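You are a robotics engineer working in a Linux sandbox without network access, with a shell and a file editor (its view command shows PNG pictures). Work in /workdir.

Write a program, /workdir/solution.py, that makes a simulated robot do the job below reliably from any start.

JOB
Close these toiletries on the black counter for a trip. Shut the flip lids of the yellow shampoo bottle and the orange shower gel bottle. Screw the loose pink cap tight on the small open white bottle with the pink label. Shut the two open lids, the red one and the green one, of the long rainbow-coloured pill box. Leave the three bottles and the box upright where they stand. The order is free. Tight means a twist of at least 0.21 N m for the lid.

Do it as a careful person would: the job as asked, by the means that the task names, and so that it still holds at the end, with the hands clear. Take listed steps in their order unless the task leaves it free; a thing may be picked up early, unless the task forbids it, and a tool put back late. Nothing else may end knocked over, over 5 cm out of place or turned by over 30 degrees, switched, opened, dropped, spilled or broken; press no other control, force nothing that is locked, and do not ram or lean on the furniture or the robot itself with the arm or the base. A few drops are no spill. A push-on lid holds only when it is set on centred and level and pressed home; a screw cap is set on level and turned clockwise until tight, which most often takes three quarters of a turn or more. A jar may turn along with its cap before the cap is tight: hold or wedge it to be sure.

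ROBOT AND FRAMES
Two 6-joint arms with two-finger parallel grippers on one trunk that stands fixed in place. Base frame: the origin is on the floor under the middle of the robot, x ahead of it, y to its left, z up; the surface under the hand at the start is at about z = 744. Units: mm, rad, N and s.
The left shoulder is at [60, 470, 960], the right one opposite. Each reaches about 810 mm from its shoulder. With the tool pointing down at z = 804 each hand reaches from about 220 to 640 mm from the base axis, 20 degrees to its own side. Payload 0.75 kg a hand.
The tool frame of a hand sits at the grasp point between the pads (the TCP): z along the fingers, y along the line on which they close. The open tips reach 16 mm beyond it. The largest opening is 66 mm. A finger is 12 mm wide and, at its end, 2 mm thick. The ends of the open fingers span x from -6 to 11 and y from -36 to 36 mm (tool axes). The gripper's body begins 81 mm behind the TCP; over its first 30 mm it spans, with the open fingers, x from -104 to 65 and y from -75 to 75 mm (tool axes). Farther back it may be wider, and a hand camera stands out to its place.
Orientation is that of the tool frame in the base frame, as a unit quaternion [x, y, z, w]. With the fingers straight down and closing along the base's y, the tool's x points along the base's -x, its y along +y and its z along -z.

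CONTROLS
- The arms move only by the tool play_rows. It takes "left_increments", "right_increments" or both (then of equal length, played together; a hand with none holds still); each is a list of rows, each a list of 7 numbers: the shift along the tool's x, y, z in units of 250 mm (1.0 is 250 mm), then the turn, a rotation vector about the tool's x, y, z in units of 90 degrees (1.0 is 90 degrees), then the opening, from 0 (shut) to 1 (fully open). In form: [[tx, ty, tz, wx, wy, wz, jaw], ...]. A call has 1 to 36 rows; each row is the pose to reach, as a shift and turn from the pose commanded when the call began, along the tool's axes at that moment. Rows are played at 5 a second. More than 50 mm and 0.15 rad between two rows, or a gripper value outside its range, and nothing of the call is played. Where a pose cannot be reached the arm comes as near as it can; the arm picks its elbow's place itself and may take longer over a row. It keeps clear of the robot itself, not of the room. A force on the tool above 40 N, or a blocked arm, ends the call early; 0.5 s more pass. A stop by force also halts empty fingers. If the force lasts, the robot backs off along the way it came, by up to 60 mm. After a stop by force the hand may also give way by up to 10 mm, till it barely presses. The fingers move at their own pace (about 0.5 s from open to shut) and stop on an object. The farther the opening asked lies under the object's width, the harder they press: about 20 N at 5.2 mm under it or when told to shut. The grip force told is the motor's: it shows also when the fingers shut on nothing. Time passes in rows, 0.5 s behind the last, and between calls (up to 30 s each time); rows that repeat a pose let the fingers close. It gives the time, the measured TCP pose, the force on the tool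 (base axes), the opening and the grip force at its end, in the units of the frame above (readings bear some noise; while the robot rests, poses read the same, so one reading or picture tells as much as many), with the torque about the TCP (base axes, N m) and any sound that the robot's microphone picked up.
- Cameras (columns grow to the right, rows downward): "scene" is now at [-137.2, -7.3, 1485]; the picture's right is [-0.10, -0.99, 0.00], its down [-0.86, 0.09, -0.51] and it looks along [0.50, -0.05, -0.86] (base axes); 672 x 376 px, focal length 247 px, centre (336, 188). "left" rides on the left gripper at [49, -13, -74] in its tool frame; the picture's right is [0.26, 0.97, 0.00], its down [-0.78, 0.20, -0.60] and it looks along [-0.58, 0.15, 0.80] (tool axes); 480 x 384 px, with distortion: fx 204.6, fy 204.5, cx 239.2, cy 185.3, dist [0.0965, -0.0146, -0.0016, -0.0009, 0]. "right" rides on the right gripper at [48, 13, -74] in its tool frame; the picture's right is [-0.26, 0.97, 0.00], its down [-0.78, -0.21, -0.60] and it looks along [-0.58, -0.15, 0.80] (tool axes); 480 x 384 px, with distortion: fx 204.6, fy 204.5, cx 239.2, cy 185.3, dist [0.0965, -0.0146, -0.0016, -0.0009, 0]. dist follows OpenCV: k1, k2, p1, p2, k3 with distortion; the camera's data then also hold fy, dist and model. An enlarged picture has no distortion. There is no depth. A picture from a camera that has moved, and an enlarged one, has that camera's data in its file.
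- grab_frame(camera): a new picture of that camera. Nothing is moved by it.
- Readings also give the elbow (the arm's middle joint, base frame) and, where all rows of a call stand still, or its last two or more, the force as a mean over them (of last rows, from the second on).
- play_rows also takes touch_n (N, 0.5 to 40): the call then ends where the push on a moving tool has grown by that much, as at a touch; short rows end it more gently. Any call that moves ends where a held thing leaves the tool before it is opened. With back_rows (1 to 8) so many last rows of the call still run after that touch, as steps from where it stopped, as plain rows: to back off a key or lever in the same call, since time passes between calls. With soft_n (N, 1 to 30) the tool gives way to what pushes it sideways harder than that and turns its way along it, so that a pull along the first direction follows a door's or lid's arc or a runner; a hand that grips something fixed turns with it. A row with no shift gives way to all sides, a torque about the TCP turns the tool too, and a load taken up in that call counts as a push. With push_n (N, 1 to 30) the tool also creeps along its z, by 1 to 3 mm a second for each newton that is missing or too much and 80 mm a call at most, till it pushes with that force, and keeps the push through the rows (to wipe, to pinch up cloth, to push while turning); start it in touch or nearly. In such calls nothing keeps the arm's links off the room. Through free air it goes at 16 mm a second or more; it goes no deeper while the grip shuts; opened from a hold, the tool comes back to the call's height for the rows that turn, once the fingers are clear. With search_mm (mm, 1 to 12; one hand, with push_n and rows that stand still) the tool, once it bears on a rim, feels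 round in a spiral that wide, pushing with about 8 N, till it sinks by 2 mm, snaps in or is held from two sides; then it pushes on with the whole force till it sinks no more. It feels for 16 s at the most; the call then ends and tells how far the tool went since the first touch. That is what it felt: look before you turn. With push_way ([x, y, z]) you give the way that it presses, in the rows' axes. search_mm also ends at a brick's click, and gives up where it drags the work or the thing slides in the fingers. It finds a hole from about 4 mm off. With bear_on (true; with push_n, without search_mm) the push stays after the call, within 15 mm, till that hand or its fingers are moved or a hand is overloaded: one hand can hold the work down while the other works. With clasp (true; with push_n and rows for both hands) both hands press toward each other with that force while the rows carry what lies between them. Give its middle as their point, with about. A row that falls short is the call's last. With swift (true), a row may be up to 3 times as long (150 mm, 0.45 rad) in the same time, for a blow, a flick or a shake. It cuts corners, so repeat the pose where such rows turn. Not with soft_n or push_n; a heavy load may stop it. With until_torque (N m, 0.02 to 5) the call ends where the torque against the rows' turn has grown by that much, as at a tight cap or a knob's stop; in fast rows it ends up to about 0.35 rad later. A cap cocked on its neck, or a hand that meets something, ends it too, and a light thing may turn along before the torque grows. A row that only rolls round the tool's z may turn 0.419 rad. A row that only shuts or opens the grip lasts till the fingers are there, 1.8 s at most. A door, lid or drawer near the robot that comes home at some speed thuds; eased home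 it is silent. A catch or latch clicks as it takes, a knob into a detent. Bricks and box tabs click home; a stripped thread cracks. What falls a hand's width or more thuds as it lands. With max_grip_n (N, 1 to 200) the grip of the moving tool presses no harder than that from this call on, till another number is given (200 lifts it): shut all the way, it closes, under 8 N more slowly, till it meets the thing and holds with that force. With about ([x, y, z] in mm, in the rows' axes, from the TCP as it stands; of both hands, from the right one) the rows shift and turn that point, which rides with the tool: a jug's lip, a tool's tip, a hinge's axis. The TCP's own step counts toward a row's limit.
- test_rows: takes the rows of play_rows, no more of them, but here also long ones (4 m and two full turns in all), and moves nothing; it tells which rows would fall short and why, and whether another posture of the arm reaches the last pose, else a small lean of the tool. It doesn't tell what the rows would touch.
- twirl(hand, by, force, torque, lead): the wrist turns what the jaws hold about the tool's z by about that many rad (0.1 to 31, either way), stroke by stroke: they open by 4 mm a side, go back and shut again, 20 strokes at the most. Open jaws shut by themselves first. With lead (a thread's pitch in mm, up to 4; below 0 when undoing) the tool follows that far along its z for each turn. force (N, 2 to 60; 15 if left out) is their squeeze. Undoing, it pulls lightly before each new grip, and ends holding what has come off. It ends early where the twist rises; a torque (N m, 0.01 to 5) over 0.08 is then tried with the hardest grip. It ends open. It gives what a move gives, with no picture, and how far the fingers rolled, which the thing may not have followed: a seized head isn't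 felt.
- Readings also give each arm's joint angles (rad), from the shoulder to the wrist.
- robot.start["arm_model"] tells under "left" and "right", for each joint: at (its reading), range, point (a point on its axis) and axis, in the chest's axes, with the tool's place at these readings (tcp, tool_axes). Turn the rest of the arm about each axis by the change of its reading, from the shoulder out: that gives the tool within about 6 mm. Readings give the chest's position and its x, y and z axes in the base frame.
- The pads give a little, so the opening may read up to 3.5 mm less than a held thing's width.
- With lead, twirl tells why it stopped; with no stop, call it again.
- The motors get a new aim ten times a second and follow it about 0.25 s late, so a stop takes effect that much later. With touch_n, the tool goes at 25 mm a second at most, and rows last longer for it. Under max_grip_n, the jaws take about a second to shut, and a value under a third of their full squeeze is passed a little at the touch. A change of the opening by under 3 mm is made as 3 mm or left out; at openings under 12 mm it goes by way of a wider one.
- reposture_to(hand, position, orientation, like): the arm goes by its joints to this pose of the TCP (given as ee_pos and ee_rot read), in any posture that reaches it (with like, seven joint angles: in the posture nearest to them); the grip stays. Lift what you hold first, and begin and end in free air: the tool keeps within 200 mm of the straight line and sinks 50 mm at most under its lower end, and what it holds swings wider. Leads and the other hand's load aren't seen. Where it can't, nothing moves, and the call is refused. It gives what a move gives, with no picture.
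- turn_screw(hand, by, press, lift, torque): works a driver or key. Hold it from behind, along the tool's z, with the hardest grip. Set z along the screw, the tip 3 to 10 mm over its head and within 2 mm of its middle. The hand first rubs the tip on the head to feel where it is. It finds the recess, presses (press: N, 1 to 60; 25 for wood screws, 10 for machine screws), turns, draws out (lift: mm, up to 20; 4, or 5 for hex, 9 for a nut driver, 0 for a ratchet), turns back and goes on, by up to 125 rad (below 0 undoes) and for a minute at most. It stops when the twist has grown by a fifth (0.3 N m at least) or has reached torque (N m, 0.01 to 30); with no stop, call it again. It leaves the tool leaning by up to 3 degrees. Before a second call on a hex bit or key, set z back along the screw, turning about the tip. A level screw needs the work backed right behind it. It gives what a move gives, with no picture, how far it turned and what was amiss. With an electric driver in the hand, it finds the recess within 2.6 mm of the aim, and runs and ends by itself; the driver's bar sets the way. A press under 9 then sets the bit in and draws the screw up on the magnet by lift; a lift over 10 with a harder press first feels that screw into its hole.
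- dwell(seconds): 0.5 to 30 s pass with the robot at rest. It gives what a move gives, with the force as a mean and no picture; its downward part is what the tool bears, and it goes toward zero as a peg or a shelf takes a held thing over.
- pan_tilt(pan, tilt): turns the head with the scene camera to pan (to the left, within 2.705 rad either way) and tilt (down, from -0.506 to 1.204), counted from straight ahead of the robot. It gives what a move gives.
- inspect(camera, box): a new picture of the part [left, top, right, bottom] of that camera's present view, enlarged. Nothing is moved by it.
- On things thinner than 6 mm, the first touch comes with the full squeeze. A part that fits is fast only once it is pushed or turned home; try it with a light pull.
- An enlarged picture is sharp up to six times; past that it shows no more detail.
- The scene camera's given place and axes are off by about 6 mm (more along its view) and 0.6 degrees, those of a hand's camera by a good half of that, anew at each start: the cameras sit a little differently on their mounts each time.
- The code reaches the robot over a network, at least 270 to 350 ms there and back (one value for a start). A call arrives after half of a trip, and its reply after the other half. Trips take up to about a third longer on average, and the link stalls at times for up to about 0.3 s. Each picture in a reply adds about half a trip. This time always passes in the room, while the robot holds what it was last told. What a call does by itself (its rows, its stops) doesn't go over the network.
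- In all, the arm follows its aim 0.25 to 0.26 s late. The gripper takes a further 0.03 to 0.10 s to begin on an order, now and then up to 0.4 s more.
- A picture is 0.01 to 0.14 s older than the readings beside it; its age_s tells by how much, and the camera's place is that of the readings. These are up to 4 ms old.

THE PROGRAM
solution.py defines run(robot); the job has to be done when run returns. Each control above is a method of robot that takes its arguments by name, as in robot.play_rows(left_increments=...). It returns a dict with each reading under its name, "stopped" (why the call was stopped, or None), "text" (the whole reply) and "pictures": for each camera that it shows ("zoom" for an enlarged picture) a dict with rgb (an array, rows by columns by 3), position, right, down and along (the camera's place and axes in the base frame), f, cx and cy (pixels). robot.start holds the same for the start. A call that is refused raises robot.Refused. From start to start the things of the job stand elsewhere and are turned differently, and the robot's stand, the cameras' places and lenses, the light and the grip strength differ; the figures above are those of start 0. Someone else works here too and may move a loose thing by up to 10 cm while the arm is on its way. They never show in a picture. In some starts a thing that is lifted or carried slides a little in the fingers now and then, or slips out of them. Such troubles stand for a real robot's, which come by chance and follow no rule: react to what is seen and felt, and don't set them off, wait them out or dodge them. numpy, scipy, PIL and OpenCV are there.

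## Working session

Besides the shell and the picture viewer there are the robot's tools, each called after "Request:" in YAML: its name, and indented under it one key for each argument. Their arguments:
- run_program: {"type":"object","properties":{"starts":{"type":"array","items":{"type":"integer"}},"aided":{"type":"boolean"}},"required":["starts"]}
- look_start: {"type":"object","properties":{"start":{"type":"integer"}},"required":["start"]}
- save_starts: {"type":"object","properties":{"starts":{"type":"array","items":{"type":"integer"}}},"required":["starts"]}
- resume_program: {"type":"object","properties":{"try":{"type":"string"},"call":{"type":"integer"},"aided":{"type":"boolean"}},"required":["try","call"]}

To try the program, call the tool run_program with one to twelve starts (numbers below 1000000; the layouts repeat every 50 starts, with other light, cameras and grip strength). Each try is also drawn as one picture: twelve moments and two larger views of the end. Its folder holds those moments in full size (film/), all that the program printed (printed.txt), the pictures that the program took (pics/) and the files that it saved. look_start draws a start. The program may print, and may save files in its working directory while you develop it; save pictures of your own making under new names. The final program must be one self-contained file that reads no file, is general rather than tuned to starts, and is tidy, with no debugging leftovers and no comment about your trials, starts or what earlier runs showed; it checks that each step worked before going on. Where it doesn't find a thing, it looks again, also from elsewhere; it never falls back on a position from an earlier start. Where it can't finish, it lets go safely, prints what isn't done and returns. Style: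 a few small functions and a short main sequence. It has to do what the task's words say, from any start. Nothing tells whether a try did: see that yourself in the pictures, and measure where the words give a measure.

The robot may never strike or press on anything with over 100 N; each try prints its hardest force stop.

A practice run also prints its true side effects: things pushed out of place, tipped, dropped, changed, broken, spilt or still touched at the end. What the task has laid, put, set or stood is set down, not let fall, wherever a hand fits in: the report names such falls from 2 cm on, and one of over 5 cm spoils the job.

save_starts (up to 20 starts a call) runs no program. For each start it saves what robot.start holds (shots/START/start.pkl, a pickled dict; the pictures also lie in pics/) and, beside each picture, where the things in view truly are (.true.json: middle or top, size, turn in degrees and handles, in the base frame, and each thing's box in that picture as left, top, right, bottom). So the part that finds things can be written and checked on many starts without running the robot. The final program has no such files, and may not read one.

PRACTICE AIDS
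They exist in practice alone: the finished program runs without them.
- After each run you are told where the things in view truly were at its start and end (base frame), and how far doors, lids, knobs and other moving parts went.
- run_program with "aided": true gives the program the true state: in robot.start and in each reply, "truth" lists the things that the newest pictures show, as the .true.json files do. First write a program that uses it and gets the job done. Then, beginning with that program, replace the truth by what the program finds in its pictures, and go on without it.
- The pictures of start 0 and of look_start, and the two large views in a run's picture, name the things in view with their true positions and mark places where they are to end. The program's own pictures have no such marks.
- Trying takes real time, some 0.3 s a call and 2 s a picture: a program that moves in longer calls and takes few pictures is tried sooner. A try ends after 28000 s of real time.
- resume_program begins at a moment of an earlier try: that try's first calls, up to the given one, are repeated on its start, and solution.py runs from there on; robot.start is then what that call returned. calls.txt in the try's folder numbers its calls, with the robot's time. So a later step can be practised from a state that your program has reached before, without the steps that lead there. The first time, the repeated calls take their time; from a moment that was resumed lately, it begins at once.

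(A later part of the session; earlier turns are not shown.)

```bash
cd /workdir && ls && wc -l src/*.py dev/*.py && cat src/a_head.py src/b_cam.py src/c_see.py
```

```text
__pycache__
dev
mk.sh
mont.py
pics
runs
shots
solution.py
src
start0
tab.py
tmp
   58 src/a_head.py
  129 src/b_cam.py
  124 src/c_see.py
  143 src/d_arm.py
   41 src/e_rig.py
   20 dev/an1.py
   16 dev/an2.py
   19 dev/an3.py
   39 dev/an4.py
    5 dev/an5.py
   25 dev/an6.py
   48 dev/an7.py
    5 dev/an8.py
   73 dev/base.py
   30 dev/dbg.py
   36 dev/e1.py
   31 dev/e2.py
   33 dev/e3.py
   30 dev/e4.py
   20 dev/kin.py
   81 dev/loc.py
   14 dev/t1.py
 1020 total
"""Close the toiletries on the counter: two flip lids, two pill box lids and a screw cap.

The head camera makes a map of the counter's grain. The hand cameras find themselves on that
map, which calibrates both arms. Things are found by fitting simple coloured shapes to pictures.
Units are mm, rad and N; a thing's pose is (x, y, yaw) on the counter.
"""
import itertools

import cv2
import numpy as np
from scipy.optimize import least_squares, minimize
from scipy.spatial.transform import Rotation

COUNTER = 744.0
UP = np.array([0.0, 0.0, 1.0])


class Trouble(Exception):
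    """A step did not work."""


# ---------------------------------------------------------------- geometry

def rot_x(a):
    return np.array([[1, 0, 0], [0, np.cos(a), -np.sin(a)], [0, np.sin(a), np.cos(a)]])


def rot_y(a):
    return np.array([[np.cos(a), 0, np.sin(a)], [0, 1, 0], [-np.sin(a), 0, np.cos(a)]])


def rot_z(a):
    return np.array([[np.cos(a), -np.sin(a), 0], [np.sin(a), np.cos(a), 0], [0, 0, 1]])


def turn(vector):
    return Rotation.from_rotvec(vector).as_matrix()


def turn_between(a, b):
    """The rotation vector, in the axes of a, that takes the orientation a to b."""
    return Rotation.from_matrix(a.T @ b).as_rotvec()


def wrap(angle):
    return (angle + np.pi) % (2 * np.pi) - np.pi


def pointing(heading, dip=np.pi / 2, roll=0.0):
    """The tool's axes with its fingers toward a heading, dipped below the horizontal."""
    return rot_z(heading) @ rot_y(np.pi / 2 + dip) @ rot_z(roll)


def placed(points, pose):
    """Points of a thing, in the base frame."""
    return np.asarray(points, float) @ rot_z(pose[2]).T + [pose[0], pose[1], COUNTER]


# ---------------------------------------------------------------- cameras and the counter's map

HUES = {"red": (357, 14), "orange": (27, 14), "yellow": (51, 14), "green": (125, 35), "cyan": (195, 20),
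        "blue": (217, 20), "violet": (250, 22), "magenta": (305, 22), "pink": (335, 35)}


def ramp(value, low, high):
    return np.clip((value - low) / (high - low), 0, 1)


def colour_share(rgb, colour):
    """How much each pixel has this colour, from 0 to 1."""
    hue, saturation, value = cv2.split(cv2.cvtColor(rgb.astype(np.float32) / 255, cv2.COLOR_RGB2HSV))
    if colour == "white":
        return ramp(value, 0.45, 0.75) * ramp(saturation, 0.4, 0.2)
    middle, spread = HUES[colour]
    near = ramp(np.abs((hue - middle + 180) % 360 - 180), 1.4 * spread, 0.8 * spread)
    if colour == "pink":
        glare = ramp(value, 0.9, 0.98) * ramp(saturation, 0.15, 0.08)
        return np.maximum(near * ramp(saturation, 0.04, 0.12) * ramp(value, 0.4, 0.7), 0.8 * glare)
    return near * ramp(saturation, 0.2, 0.4) * ramp(value, 0.15, 0.35)


class View:
    """A picture with its camera."""

    def __init__(self, picture):
        self.rgb = picture["rgb"]
        self.place = np.array(picture["position"], float)
        axes = np.column_stack([picture["right"], picture["down"], picture["along"]])
        self.axes = Rotation.from_matrix(axes).as_matrix()
        self.focal = np.array([picture["f"], picture.get("fy", picture["f"])])
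        self.centre = np.array([picture["cx"], picture["cy"]]) - 0.5 * ("dist" not in picture)
        self.lens = picture.get("dist", np.zeros(5))
        self.tints = {}

    def tint(self, colour):
        if colour not in self.tints:
            self.tints[colour] = cv2.GaussianBlur(colour_share(self.rgb, colour), (0, 0), 0.7)
        return self.tints[colour]

    def project(self, points):
        local = (points - self.place) @ self.axes
        x, y = (np.clip(local[..., i] / np.maximum(local[..., 2], 1e-3), -2, 2) for i in (0, 1))
        k1, k2, p1, p2, _ = self.lens
        r2 = np.minimum(x * x + y * y, 3.0)
        gain = 1 + k1 * r2 + k2 * r2 * r2
        bent = (x * gain + 2 * p1 * x * y + p2 * (r2 + 2 * x * x),
                y * gain + 2 * p2 * x * y + p1 * (r2 + 2 * y * y))
        return np.stack(bent, -1) * self.focal + self.centre


def sample(image, pixels):
    """The image's values at an array of pixels of any shape; zero outside it."""
    flat = pixels.reshape(-1, 2).astype(np.float32)
    block = np.resize(flat, (len(flat) // 1024 + 1, 1024, 2))
    values = cv2.remap(image, block, None, cv2.INTER_LINEAR)
    return values.ravel()[:len(flat)].reshape(pixels.shape[:-1])


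def counter_point(row, column, cell):
    return np.stack(np.broadcast_arrays(150.0 + row * cell, -520.0 + column * cell, COUNTER), -1)


def grain(view, cell):
    """The counter's grain as seen from straight above, and where bare counter is in sight."""
    soft = cv2.GaussianBlur(view.rgb.astype(np.float32), (0, 0), 1.5)
    high, low = soft.max(2), soft.min(2)
    bare = cv2.erode(np.float32((high < 165) & (high - low < 0.3 * high + 14)), np.ones((5, 5)))
    grey = cv2.GaussianBlur(view.rgb.mean(2, dtype=np.float32), (0, 0), 0.27 * cell)
    pixels = view.project(counter_point(*np.indices((630 // cell, 1080 // cell)), cell))
    seen = np.float32(sample(bare, pixels) > 0.99)
    level = np.log(sample(grey, pixels) + 12) * seen
    fine, coarse = (cv2.GaussianBlur(level, (0, 0), s) / (cv2.GaussianBlur(seen, (0, 0), s) + 1e-4)
                    for s in (0.9, 5.5))
    return (fine - coarse) * seen, seen


def peak_offset(three):
    return 0.5 * (three[0] - three[2]) / (three[0] - 2 * three[1] + three[2] - 1e-9)


class CounterMap:
    """The counter's grain as the head camera sees it."""

    def __init__(self, views):
        self.layers = {}
        for cell in (3, 1):
            total, count = np.sum([grain(view, cell) for view in views], axis=0)
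            self.layers[cell] = total / np.maximum(count, 1), np.minimum(count, 1)

    def match(self, view, cell, half, reach):
        """Where the view puts patches of the counter, and where they are on the map."""
        known, mapped = self.layers[cell]
        image, seen = grain(view, cell)
        cover = cv2.blur(seen, (2 * half, 2 * half)) * cv2.blur(mapped, (2 * half, 2 * half))
        rim, pairs = half + reach, []
        for i, j in itertools.product(*(range(rim, n - rim, 18 // cell) for n in image.shape)):
            if cover[i, j] < 0.75:
                continue
            patch = image[i - half:i + half + 1, j - half:j + half + 1]
            fit = cv2.matchTemplate(known[i - rim:i + rim + 1, j - rim:j + rim + 1], patch,
                                    cv2.TM_CCOEFF_NORMED)
            _, best, _, (b, a) = cv2.minMaxLoc(fit)
            if best > 0.45 and 0 < a < 2 * reach and 0 < b < 2 * reach:
                pairs.append([i, j, i + a - reach + peak_offset(fit[a - 1:a + 2, b]),
                              j + b - reach + peak_offset(fit[a, b - 1:b + 2])])
        pairs = np.reshape(pairs, (-1, 4)).T
        return counter_point(*pairs[:2], cell), counter_point(*pairs[2:], cell)

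    def locate(self, view):
        """Correct the view's camera pose from the grain that it shows. False if that fails."""
        for cell, half, reach, slack in ((3, 9, 20, 7.0), (3, 9, 4, 3.0), (1, 18, 5, 1.5), (1, 18, 3, 1.0)):
            believed, actual = self.match(view, cell, half, reach)
            if len(actual) < 25:
                return False
            good = cv2.findHomography(believed[:, :2], actual[:, :2], cv2.RANSAC, slack)[1].ravel() > 0
            if good.sum() < 25:
                return False
            pixels, place, axes = view.project(believed[good]), view.place, view.axes

            def misfit(x):
                view.place, view.axes = place + x[:3], turn(x[3:] / 200) @ axes
                return np.append(view.project(actual[good]) - pixels, 0.02 * x)

            misfit(least_squares(misfit, np.zeros(6), loss="soft_l1", f_scale=0.3 * slack).x)
        return True


# ---------------------------------------------------------------- the things and how they look

def ring(z, depth, width=None):
    """A circle, or a slightly squared oval, at the height z."""
    a = np.linspace(0, 2 * np.pi, 24, endpoint=False)
    x, y = (np.sign(c) * np.abs(c) ** (0.8 if width else 1) for c in (np.cos(a), np.sin(a)))
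    return np.column_stack([depth * x, (width or depth) * y, np.full(24, float(z))])


def stack(*rings):
    return np.vstack([ring(*r) for r in rings])


def block(xs, ys, zs):
    return np.array(list(itertools.product(xs, ys, zs)), float)


class Lid:
    """A hinged lid. Its shape runs from the hinge along -x when it is shut."""

    def __init__(self, name, colour, hinge, shape):
        self.name, self.colour, self.hinge, self.shape = name, colour, np.array(hinge, float), shape
        self.length, self.top = -shape[:, 0].min(), shape[:, 2].max()

    def at(self, points, angle):
        return np.asarray(points, float) @ rot_y(angle).T + self.hinge

    def part(self, angle):
        return self.colour, self.at(self.shape, angle)


class Thing:
    """Convex parts, each a colour and points from the foot's middle, and hinged lids."""

    def __init__(self, name, parts, lids=()):
        self.name, self.parts, self.lids = name, parts, lids


def flip_lid(name, colour, height, radius):
    return Lid(name, colour, (radius, 0, height), stack((0, radius), (9, radius)) - [radius, 0, 0])


def pill_lid(colour, day):
    return Lid(colour + " pill box lid", colour, (21.5, 26 * (3 - day), 23), block((-42, 0), (-12, 12), (0, 2)))


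CAP = Thing("pink cap", [("pink", stack((0, 14), (16, 14), (18, 12.7)))])
BOTTLE = Thing("white bottle", [("white", stack((0, 21.7), (5, 23.8), (90, 23.8), (98, 19), (108, 12))),
                                ("white", stack((110, 11.3), (123.5, 11.3)))])
SHAMPOO = Thing("shampoo bottle", [("yellow", stack((4, 23, 39), (140, 22, 39), (179, 19))),
                                   ("blue", stack((180, 20), (194.5, 20)))],
                [flip_lid("shampoo lid", "blue", 196, 20.2)])
GEL = Thing("shower gel bottle", [("orange", stack((104, 20.5, 35), (118, 23, 34.5), (130, 20, 30), (160, 18))),
                                  ("white", stack((160, 19), (174.5, 19)))],
            [flip_lid("shower gel lid", "white", 176, 19.2)])
RAINBOW = [pill_lid(colour, day) for day, colour in
           enumerate(("red", "orange", "yellow", "green", "cyan", "violet", "magenta"))]
PILL_BOX = Thing("pill box", [RAINBOW[day].part(0) for day in (1, 2, 4, 5, 6)], [RAINBOW[0], RAINBOW[3]])


def outline(view, points):
    """Pixels along a convex part's outline, and the outward normals, as long as their spacing."""
    hull = cv2.convexHull(np.float32(view.project(points)))[:, 0]
    hull = np.vstack([hull, hull[:1]])
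    length = np.append(0, np.cumsum(np.linalg.norm(np.diff(hull, axis=0), axis=1)))
    edge = np.column_stack([np.interp(np.linspace(0, length[-1], 65), length, c) for c in hull.T])
    return (edge[1:] + edge[:-1]) / 2, np.diff(edge, axis=0)[:, ::-1] * [1, -1] + 1e-9


def outline_fit(view, thing, state, blur):
    """How well the picture's colours end, within blur mm, on the outline of the thing in this state."""
    parts = thing.parts + [lid.part(np.clip(a, 0, 2.4)) for lid, a in zip(thing.lids, state[3:])]
    parts = [(colour, placed(points, state)) for colour, points in parts]
    blur = max(1.5, blur * view.focal[0] / np.linalg.norm(parts[-1][1][-1] - view.place))
    outlines = [outline(view, points) for _, points in parts]
    found = whole = 0.0
    for i, (edge, normal) in enumerate(outlines):
        spacing = np.linalg.norm(normal, axis=1)
        shown = np.ones(len(edge), bool)
        for j, (other, outward) in enumerate(outlines):
            if j != i and parts[j][0] == parts[i][0]:
                shown &= (edge @ outward.T > (other * outward).sum(1)).any(1)
        across = edge + normal / spacing[:, None] * blur * np.linspace(-1, 1, 6)[:, None, None]
        values = sample(view.tint(parts[i][0]), across)
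        found += (values[:3].mean(0) - values[3:].mean(0)) @ (spacing * shown)
        whole += spacing.sum() * (i < len(thing.parts))
    return found / whole


def refine(view, thing, state):
    """The state nearby that fits the picture best, and its fit."""
    steps = np.diag([3.0, 3.0] + [0.1] * (len(state) - 2))[:None if thing.lids else 2]
    options = dict(initial_simplex=np.eye(len(steps) + 1, len(steps)), xatol=0.03, fatol=1)
    for blur in (5, 1.5):
        best = minimize(lambda x: -outline_fit(view, thing, state + x @ steps, blur), np.zeros(len(steps)),
                        method="Nelder-Mead", options=options)
        state = state + best.x @ steps
    return state, -best.fun


def with_lids(view, thing, pose):
    """The pose followed by the angle that fits each lid best."""
    state = np.append(pose[:3], np.zeros(len(thing.lids)))
    for lid in np.eye(len(state))[3:]:
        state = max((state + lid * a for a in np.arange(0, 2.4, 0.15)), key=lambda s: outline_fit(view, thing, s, 4))
    return state


def find(view, thing):
    """The state of the thing that fits the picture best, and its fit."""
    spots = block(np.arange(150, 700, 5), np.arange(-450, 480, 5), [COUNTER])
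    spots = spots[sample(np.ones(view.rgb.shape[:2], np.float32), view.project(spots + 50 * UP)) > 0, None]
    yaws = np.arange(-np.pi, np.pi, np.pi / 24) if thing.lids else [0.0]
    poses = []
    for yaw in yaws:
        probes = [(c, (0.4 * p.mean(0) + 0.6 * p[::len(p) // 8 | 1]) @ rot_z(yaw).T) for c, p in thing.parts]
        inside = sum(sample(view.tint(c), view.project(spots + p)).mean(1) for c, p in probes)
        poses += [np.array([x, y, yaw]) for x, y, _ in spots[np.argsort(-inside)[:480 // len(yaws)], 0]]
    poses = sorted(poses, key=lambda pose: outline_fit(view, thing, pose, 6))[-4:]
    poses += [poses[-1] + [0, 0, yaw] for yaw in yaws[::3] if yaw]
    states = sorted((with_lids(view, thing, pose) for pose in poses), key=lambda s: outline_fit(view, thing, s, 4))
    return max((refine(view, thing, state) for state in states[-4:]), key=lambda result: result[1])
```

```bash
cd /workdir && cat src/d_arm.py src/e_rig.py dev/dbg.py dev/e4.py
```

```text
# ---------------------------------------------------------------- the arms

JOINTS = [0, 1, 3, 4, 5, 6]
LAG = np.array([2, 18, 7, 4, 3, 2.5]) / 1000      # how far friction keeps a moving joint behind its command
OPENING = 66.0
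TIP = 16.0                                        # from the TCP to the fingertips
# spreads of the unknowns of an arm: joint offsets, the map's shift, tilt and scale, the camera's mount
SPREAD = np.array([0.05] * 6 + [8] * 3 + [0.015] * 3 + [0.01] + [4] * 3 + [0.007] * 3)
MIDDLE = np.array([400.0, 0.0, COUNTER])


class Arm:
    """One arm. Poses are true ones, in the frame of the counter's map, unless they are called read."""

    def __init__(self, rig, side):
        self.rig, self.side = rig, side
        model = rig.state["arm_model"][side]
        points = np.array(model["point"] + [model["tcp"]])[[1, 3, 5, 7]]
        self.shoulder = points[0] + rig.state["chest position"]
        self.links = np.linalg.norm(np.diff(points, axis=0), axis=1)
        self.bend = np.arccos((points[1, 2] - points[0, 2]) / self.links[0]) - model["at"][1]
        self.sense = model["axis"][0][2]
        self.range = np.array(model["range"])[JOINTS]
        self.errors, self.sightings = np.zeros(len(SPREAD)), []
        self.lag, self.opening = np.zeros(6), OPENING
        view, (place, axes) = View(rig.state["pictures"][side]), self.read_pose(self.joints)
        self.mount = (view.place - place) @ axes, axes.T @ view.axes

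    def reading(self, name):
        return np.array(self.rig.state[f"{self.side}_{name}"])

    @property
    def joints(self):
        return self.reading("joint angles")[JOINTS]

    def forearm(self, q):
        return rot_z(self.sense * q[0]) @ rot_y(q[1] + q[2] - np.pi / 2)

    def read_pose(self, q):
        upper, fore = rot_z(self.sense * q[0]) @ rot_y(q[1] + self.bend), self.forearm(q)
        axes = fore @ rot_x(self.sense * q[3]) @ rot_y(q[4]) @ rot_x(self.sense * q[5]) @ rot_y(np.pi / 2)
        return self.shoulder + self.links @ [upper[:, 2], fore[:, 0], axes[:, 2]], axes

    def pose(self, q=None):
        e = self.errors
        place, axes = self.read_pose((self.joints if q is None else q) + e[:6])
        return MIDDLE + e[6:9] + (1 + e[12]) * turn(e[9:12]) @ (place - MIDDLE), turn(e[9:12]) @ axes

    def camera(self, q=None):
        place, axes = self.pose(q)
        return place + axes @ (self.mount[0] + self.errors[13:16]), axes @ turn(self.errors[16:]) @ self.mount[1]

    def solve(self, place, axes, like):
        """The joint readings for a pose, in the posture nearest to like; None if it is out of reach."""
        e, (a, b, c) = self.errors, self.links
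        back = turn(e[9:12]).T
        axes = back @ axes
        wrist = MIDDLE + back @ (place - MIDDLE - e[6:9]) / (1 + e[12]) - c * axes[:, 2] - self.shoulder
        cosine = (wrist @ wrist - a * a - b * b) / (2 * a * b)
        if abs(cosine) > 0.9:
            return None
        elbow = np.arccos(cosine)
        lift = np.arctan2(np.hypot(*wrist[:2]), wrist[2]) - np.arctan2(b * np.sin(elbow), a + b * cosine)
        q = [self.sense * np.arctan2(wrist[1], wrist[0]), lift - self.bend, elbow + self.bend]
        m = self.forearm(q).T @ axes @ rot_y(-np.pi / 2)
        options = [wrap(np.append(q, [self.sense * np.arctan2(s * m[1, 0], -s * m[2, 0]), s * np.arccos(m[0, 0]),
                                      self.sense * np.arctan2(s * m[0, 1], s * m[0, 2])]) - e[:6]) for s in (1, -1)]
        options = [q for q in options if (q > self.range[:, 0] + 0.06).all() and (q < self.range[:, 1] - 0.06).all()]
        return min(options, key=lambda q: np.abs(q - like).sum(), default=None)

    def look(self):
        """A picture from the hand. If it can be placed on the map, the calibration learns from it."""
        view = self.rig.view(self.side)
        view.place, view.axes = self.camera()
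        if self.rig.map.locate(view):
            self.sightings.append((self.joints, view.place, view.axes))

            def misfit(x):
                self.errors = x * SPREAD
                cameras = [(self.camera(q), place, axes) for q, place, axes in self.sightings]
                return np.append([np.append(p - place, 200 * turn_between(r, axes))
                                  for (p, r), place, axes in cameras], 0.5 * x)

            misfit(least_squares(misfit, self.errors / SPREAD, loss="soft_l1").x)
        view.place, view.axes = self.camera()
        return view

    def line(self, q, place, axes, step=25.0):
        """Joint readings along the straight way from q to a pose; None if the arm can't follow it."""
        start, facing = self.pose(q)
        twist = turn_between(facing, axes)
        count = int(max(np.linalg.norm(place - start) / step, np.linalg.norm(twist) / 0.1)) + 1
        path = [q]
        for share in np.arange(1, count + 1) / count:
            path.append(self.solve(start + share * (place - start), facing @ turn(share * twist), path[-1]))
            if path[-1] is None or np.abs(path[-1] - path[-2]).max() > 0.5:
                return None
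        return path[1:]

    def follow(self, path, **options):
        """Play a path of joint readings, each joint commanded ahead by its friction's lag."""
        for first in range(0, len(path), 36):
            last, lag, rows = self.joints, self.lag, []
            start, facing = self.read_pose(last + lag)
            for q in path[first:first + 36]:
                lag = np.where(np.abs(q - last) > 0.0015, np.sign(q - last) * LAG, lag)
                last = np.where(np.abs(q - last) > 0.0015, q, last)
                place, axes = self.read_pose(q + lag)
                rows.append([*(place - start) @ facing / 250, *turn_between(facing, axes) / (np.pi / 2),
                             self.opening / OPENING])
            reply = self.rig.call("play_rows", **{self.side + "_increments": np.array(rows).tolist()}, **options)
            self.lag = np.clip(q + lag - self.joints, -1.2 * LAG, 1.2 * LAG)
            if reply["stopped"]:
                break
        return reply

    def move(self, place, axes=None, step=25.0, **options):
        path = self.line(self.joints, place, self.pose()[1] if axes is None else axes, step)
        if path is None:
            raise Trouble(f"the {self.side} hand can't reach {np.round(place)}")
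        return self.follow(path, **options)

    def settle(self, place, axes, within=1.0):
        """Go to a pose and correct until the tool is there."""
        for _ in range(8):
            self.move(place, axes)
            reached, facing = self.pose()
            if np.linalg.norm(reached - place) < within and np.linalg.norm(turn_between(facing, axes)) < 0.01 * within:
                break

    def swing(self, q):
        """Go to joint readings through free air."""
        place, axes = self.read_pose(q)
        self.rig.call("reposture_to", hand=self.side, position=place.tolist(),
                      orientation=Rotation.from_matrix(axes).as_quat().tolist(), like=np.insert(q, 2, 0).tolist())
        self.lag = q - self.joints

    def grip(self, opening, **options):
        self.opening = opening
        self.rig.call("play_rows", **{self.side + "_increments": [[0] * 6 + [opening / OPENING]] * 2}, **options)
        return float(self.reading("width"))


class Rig:
    """The robot with its latest readings."""

    def __init__(self, robot):
        self.robot, self.state, self.map = robot, dict(robot.start), None
        self.left, self.right = self.arms = Arm(self, "left"), Arm(self, "right")

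    def call(self, control, **arguments):
        reply = getattr(self.robot, control)(**arguments)
        self.state.update(reply)
        return reply

    def view(self, camera):
        return View(self.call("grab_frame", camera=camera)["pictures"][camera])

    def close_view(self, points):
        """An enlarged picture from the head that holds these points."""
        pixels = self.head.project(points)
        size = self.head.rgb.shape[1::-1]
        half = np.array(size) * np.clip(np.max(np.ptp(pixels, axis=0) / size), 1 / 6, 1) / 2
        middle = np.clip((pixels.min(0) + pixels.max(0)) / 2, half, size - half)
        box = np.round(np.append(middle - half, middle + half)).astype(int).tolist()
        return View(self.call("inspect", camera="scene", box=box)["pictures"]["zoom"])

    def calibrate(self):
        for arm in self.arms:
            arm.swing(PARK)
        self.call("pan_tilt", pan=0.0, tilt=0.9)
        self.head = self.view("scene")
        self.map = CounterMap([self.close_view(block((x, x + 280), (y, y + 450), [COUNTER]))
                               for x in (200, 480) for y in (-450, 0)])
        for arm in self.arms:
            for heading, dip, roll, x, y in ((0.0, 1.57, 0.0, 330, 300), (0.9, 1.57, 1.5, 400, 200), (0.9, 1.57, -1.5, 380, 200),
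                                             (0.3, 0.8, 2.4, 450, 200), (1.7, 0.9, -2.4, 380, 60), (0.9, 1.57, 0.0, 330, 130)):
                place = np.array([x, -arm.sense * y, 1060])
                arm.swing(arm.solve(place, pointing(arm.sense * heading, dip, roll * arm.sense), PARK))
                arm.look()
            arm.swing(PARK)


PARK = np.array([-0.15, -0.3, 1.75, 0, 1.7, 0])
import pickle, time
np.set_printoptions(suppress=True,linewidth=200,precision=1)
_call=Rig.call
def _dbg_call(self, control, **kw):
    r=_call(self,control,**kw); self.n=getattr(self,'n',0)+1
    if control in ('grab_frame','inspect'):
        return r
    side=kw.get('hand') or ('left' if 'left_increments' in kw else 'right' if 'right_increments' in kw else None)
    extra=[l for l in r['text'].split('\n') if not l.startswith(('clock','left_','right_','chest','head pan','left joints allow','right joints allow'))]
    if side and hasattr(self,'arms'):
        a=getattr(self,side); p,R=a.pose()
        n=len(kw.get(side+'_increments',[]))
        print('#%d %.1f %s%s %s'%(self.n,r['clock'],control[:5],n or '',side[0]),p,'tilt %.1f'%np.degrees(np.arccos(-R[2,2])),'F',np.array(r[side+'_force']),'M',r[side+'_moment'],'w',r[side+'_width'],r[side+'_grip_force'],{k:v for k,v in kw.items() if k not in ('hand','position','orientation','like') and 'incr' not in k} or '',' | '.join(extra))
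    return r
Rig.call=_dbg_call
_look=Arm.look
def _dbg_look(self):
    n=len(self.sightings); before=self.camera(); v=_look(self)
    if len(self.sightings)>n:
        q,p,R=self.sightings[-1]; print('   look',self.side,'predicted err',before[0]-p,np.degrees(turn_between(R,before[1])),'after',v.place-p,'mount',self.errors[13:16])
    else: print('   look',self.side,'not located')
    return v
Arm.look=_dbg_look
def save(v,tag,thing=None,state=None):
    pickle.dump(dict(rgb=v.rgb,place=v.place,axes=v.axes,focal=v.focal,centre=v.centre,lens=v.lens),open('view_%s.pkl'%tag,'wb'))
    im=np.ascontiguousarray(v.rgb[:,:,::-1])
    if thing is not None:
        for c,p in thing.parts+[l.part(a) for l,a in zip(thing.lids,state[3:])]:
            cv2.polylines(im,[np.int32(cv2.convexHull(np.float32(v.project(placed(p,state))))*16)],True,(0,255,0),1,cv2.LINE_AA,4)
    cv2.imwrite('v_%s.png'%tag,im)
def survey(rig,thing):
    wide=rig.close_view(block((200,600),(-400,420),(COUNTER,COUNTER+200)))
    s,f=find(wide,thing); print(thing.name,s,f)
    v=rig.close_view(placed(block((-40,40),(-95,95),(0,thing.parts[-1][1][:,2].max()+45)),s))
    s,f=find(v,thing); print(thing.name,s[:2],np.degrees(s[2:]),round(f,2)); save(v,thing.name.replace(' ','_')+'%d'%rig.n,thing,s)
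    return s
def run(robot):
    rig=Rig(robot); rig.calibrate()
    for arm in rig.arms:
        print(np.degrees(arm.errors[:6]),arm.errors[6:9],np.degrees(arm.errors[9:12]),arm.errors[12]*100,arm.errors[13:16])
    S={t:survey(rig,t) for t in (SHAMPOO,GEL,PILL_BOX,BOTTLE,CAP)}
    for thing,arm,k in ((SHAMPOO,rig.left,0),(GEL,rig.right,0),(PILL_BOX,rig.right,0),(PILL_BOX,rig.right,1)):
        s=S[thing]; lid=thing.lids[k]; ang=s[3+k]; R=pointing(0.0 if thing is not PILL_BOX else np.pi/2+0.15)
        u=0.8*lid.length
        tcp=lambda a,gap: placed(lid.at([-u,0,lid.top+gap],a),s)+TIP*UP
        p=tcp(ang,14)
        top=np.array([p[0],p[1],1040.])
        arm.swing(arm.solve(top,R,PARK)); arm.grip(0)
        arm.settle(p+[0,0,15],R,2); v=arm.look(); s2,f=refine(v,thing,s); print('refined',s2[:2]-s[:2],np.degrees(s2[2:]),f); save(v,'h%d'%rig.n,thing,s2)
        arm.settle(p,R,2)
        for a in np.linspace(ang,0.1,6):
            arm.move(tcp(a,5*np.sin(a)),R,step=5); print('      want',tcp(a,5*np.sin(a)),[t['now'] for t in rig.state.get('truth',[]) if 'now' in t and t['now']>0.5])
            save(rig.close_view(np.array([p-[0,0,30]])),'c%03d'%rig.n)
        for i in range(9):
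            r=rig.call('play_rows',**{arm.side+'_increments':[[0,0,2/250,0,0,0,0],[0,0,4/250,0,0,0,0]]})
            if 'click' in r['text'] or r['stopped']: break
        save(rig.close_view(np.array([p-[0,0,30]])),'c%03d'%rig.n)
        arm.lag=LAG*[0,1,1,0,0,0]
        arm.move(arm.pose()[0]+[0,0,60],R); arm.move(top,R)
        arm.swing(PARK); survey(rig,thing)
```

Request:
run_program:
  starts: [0]
  aided: true

```text
start 0: the program ran to its end; ended at 261 s after 184 calls; force stops 1, the hardest at 54 N; side effects: gel tipped; pill box tipped; pill box was pushed out of place; gel was pushed out of place; pill box was dropped, not set down; picture: runs/006_start0/film.png
truly, at the start (base frame, mm): junior shampoo bottle flip lid middle [460.0, 290.0, 958.0], turned to 50.0 degrees (shut 0.0, open 150.0); shower gel bottle flip lid middle [440.0, -170.0, 938.0], turned to 50.0 degrees (shut 0.0, open 150.0); polish remover bottle middle [408.0, -47.0, 810.0], turned 97.0 degrees; flip middle [292.0, -178.0, 789.0], turned to 80.0 degrees (shut 0.0, open 125.0); flip middle [279.0, -101.0, 789.0], turned to 80.0 degrees (shut 0.0, open 125.0); lid middle [340.0, 90.0, 753.0], turned -90.0 degrees; flip middle [285.0, -21.0, 768.0], turned to -0.0 degrees (shut 0.0, open 125.0); shower gel bottle middle [430.0, -170.0, 832.0], turned -90.0 degrees; flip middle [290.0, -47.0, 768.0], turned to -0.0 degrees (shut 0.0, open 125.0); flip middle [302.0, -124.0, 768.0], turned to -0.0 degrees (shut 0.0, open 125.0); flip middle [306.0, -149.0, 768.0], turned to -0.0 degrees (shut 0.0, open 125.0); flip middle [294.0, -72.0, 768.0], turned to -0.0 degrees (shut 0.0, open 125.0); pill box middle [297.0, -98.0, 755.0], turned 99.0 degrees;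 junior shampoo bottle middle [450.0, 290.0, 841.0], turned -90.0 degrees; tumbler middle [590.0, 60.0, 790.0], turned -90.0 degrees
truly, at the end (base frame, mm): junior shampoo bottle flip lid middle [450.0, 290.0, 944.0], turned to -0.0 degrees (shut 0.0, open 150.0); polish remover bottle middle [412.0, 82.0, 810.0], turned 147.0 degrees; spare pump head middle [572.0, 449.0, 895.0], slid to -0.0 (shut 0.0, open 11.0); spare pump middle [580.0, 450.0, 813.0], turned -82.0 degrees; junior shampoo bottle middle [450.0, 290.0, 841.0], turned -90.0 degrees; clear spare bottle middle [580.0, 450.0, 805.0], turned -82.0 degrees; blue refill cap middle [690.0, 350.0, 910.0], turned -98.0 degrees; face cloth middle [610.0, -511.0, 747.0], its own corners [[451.0, -358.0, 747.0], [455.0, -653.0, 747.0], [759.0, -661.0, 747.0], [753.0, -359.0, 747.0]], 100% lying open
truly, parts that move: junior shampoo bottle flip lid turns from 0 (shut) to 150 (open) degrees: 50 at the start, -0 to 50 on the way, -0 at the end; shower gel bottle flip lid turns from 0 (shut) to 150 (open) degrees: 50 at the start, -0 to 50 on the way, -0 at the end; flip turns from 0 (shut) to 125 (open) degrees: 80 at the start, -0 to 80 on the way, -0 at the end; flip turns from 0 (shut) to 125 (open) degrees: 80 at the start, 80 to 80 on the way, 80 at the end; flip turns from 0 (shut) to 125 (open) degrees: -0 at the start, -0 to -0 on the way, -0 at the end; flip turns from 0 (shut) to 125 (open) degrees: -0 at the start, -0 to -0 on the way, -0 at the end; flip turns from 0 (shut) to 125 (open) degrees: -0 at the start, -0 to -0 on the way, -0 at the end; flip turns from 0 (shut) to 125 (open) degrees: -0 at the start, -0 to -0 on the way, -0 at the end
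.5] tilt 0.2 F [ -8.6 -12.6   1.6] M [0.28, -0.23, 0.02] w 0.0 14.3  stops so far: 1, the hardest at 54 N
      want [ 284.5 -105.9  812.3] []
#164 233.0 play_2 r [ 292.6 -104.   806.4] tilt 0.4 F [ -8.9 -10.7   3.6] M [-0.33, 0.18, 0.0] w 0.0 14.9  stops so far: 1, the hardest at 54 N
      want [ 291.8 -104.8  806.2] []
#166 234.8 play_2 r [ 298.6 -103.3  798.8] tilt 0.5 F [ -9.2 -12.4   3.5] M [-0.27, 0.28, -0.01] w 0.0 14.4  stops so far: 1, the hardest at 54 N
      want [ 297.2 -104.   798.2] []
#168 237.0 play_3 r [ 303.3 -102.6  788.8] tilt 0.4 F [ -9.2 -12.6   3.3] M [0.28, -0.11, -0.09] w 0.0 14.9  stops so far: 1, the hardest at 54 N
      want [ 300.1 -103.5  788.8] []
#170 238.9 play_2 r [ 303.7 -101.4  786.4] tilt 0.5 F [-4.2 -5.5  4.4] M [-0.34, 0.17, 0.05] w 0.0 14.3  stops so far: 1, the hardest at 54 N
#171 240.2 play_2 r [ 303.4 -101.4  781.9] tilt 0.4 F [-5.4 -6.3  4.4] M [-0.36, 0.16, 0.05] w 0.0 14.8  stops so far: 1, the hardest at 54 N
#172 241.4 play_2 r [ 303.7 -101.   778.8] tilt 0.5 F [-4.5 -6.5  5.1] M [-0.33, 0.19, 0.02] w 0.0 14.3  stops so far: 1, the hardest at 54 N
#173 242.7 play_2 r [ 304.3 -100.2  775.3] tilt 0.6 F [-2.5 -5.2  4.5] M [-0.32, 0.16, 0.03] w 0.0 14.4  stops so far: 1, the hardest at 54 N
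#174 243.9 play_2 r [ 304.  -100.1  771.3] tilt 0.6 F [-3.8 -5.   5. ] M [-0.38, 0.18, 0.05] w 0.0 14.6  stops so far: 1, the hardest at 54 N
#175 245.3 play_2 r [304.2 -99.9 767.7] tilt 0.6 F [-2.2 -4.8  5.1] M [-0.37, 0.2, 0.05] w 0.0 14.4  stops so far: 1, the hardest at 54 N
#176 246.6 play_2 r [304.4 -99.5 763.7] tilt 0.7 F [-2.5 -3.5  4.3] M [-0.3, 0.16, 0.04] w 0.0 15.1  stops so far: 1, the hardest at 54 N
#177 247.8 play_2 r [ 304.  -100.1  759.7] tilt 0.5 F [-2.6 -5.2  9.2] M [-0.32, 0.22, -0.03] w 0.0 14.9  stops so far: 1, the hardest at 54 N
#178 249.2 play_2 r [ 304.  -100.1  759.7] tilt 0.5 F [-3.8 -6.3 16.1] M [-0.56, 0.33, -0.01] w 0.0 14.8  stops so far: 1, the hardest at 54 N
#180 251.2 play_3 r [304.7 -98.3 815.5] tilt 0.9 F [-0.8 -2.7 -9.2] M [0.31, -0.13, -0.03] w 0.0 14.5  stops so far: 1, the hardest at 54 N
#181 254.2 play_10 r [ 256.7 -109.7 1039.8] tilt 0.1 F [ 0.9 -0.8 -8.6] M [0.21, -0.23, 0.0] w 0.0 14.8  stops so far: 1, the hardest at 54 N
#182 256.6 repos r [ 314.4 -516.3 1093.6] tilt 4.6 F [13.4 -1.2  5.7] M [0.02, -0.4, 0.03] w 0.0 14.3  stops so far: 1, the hardest at 54 N
pill box [ 541.4 -149.8    1.5   -0.4    0.1] 0.11514614561755229
pill box [ 492.6 -125.7] [-90.   -2.5 110.3] 0.08
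```

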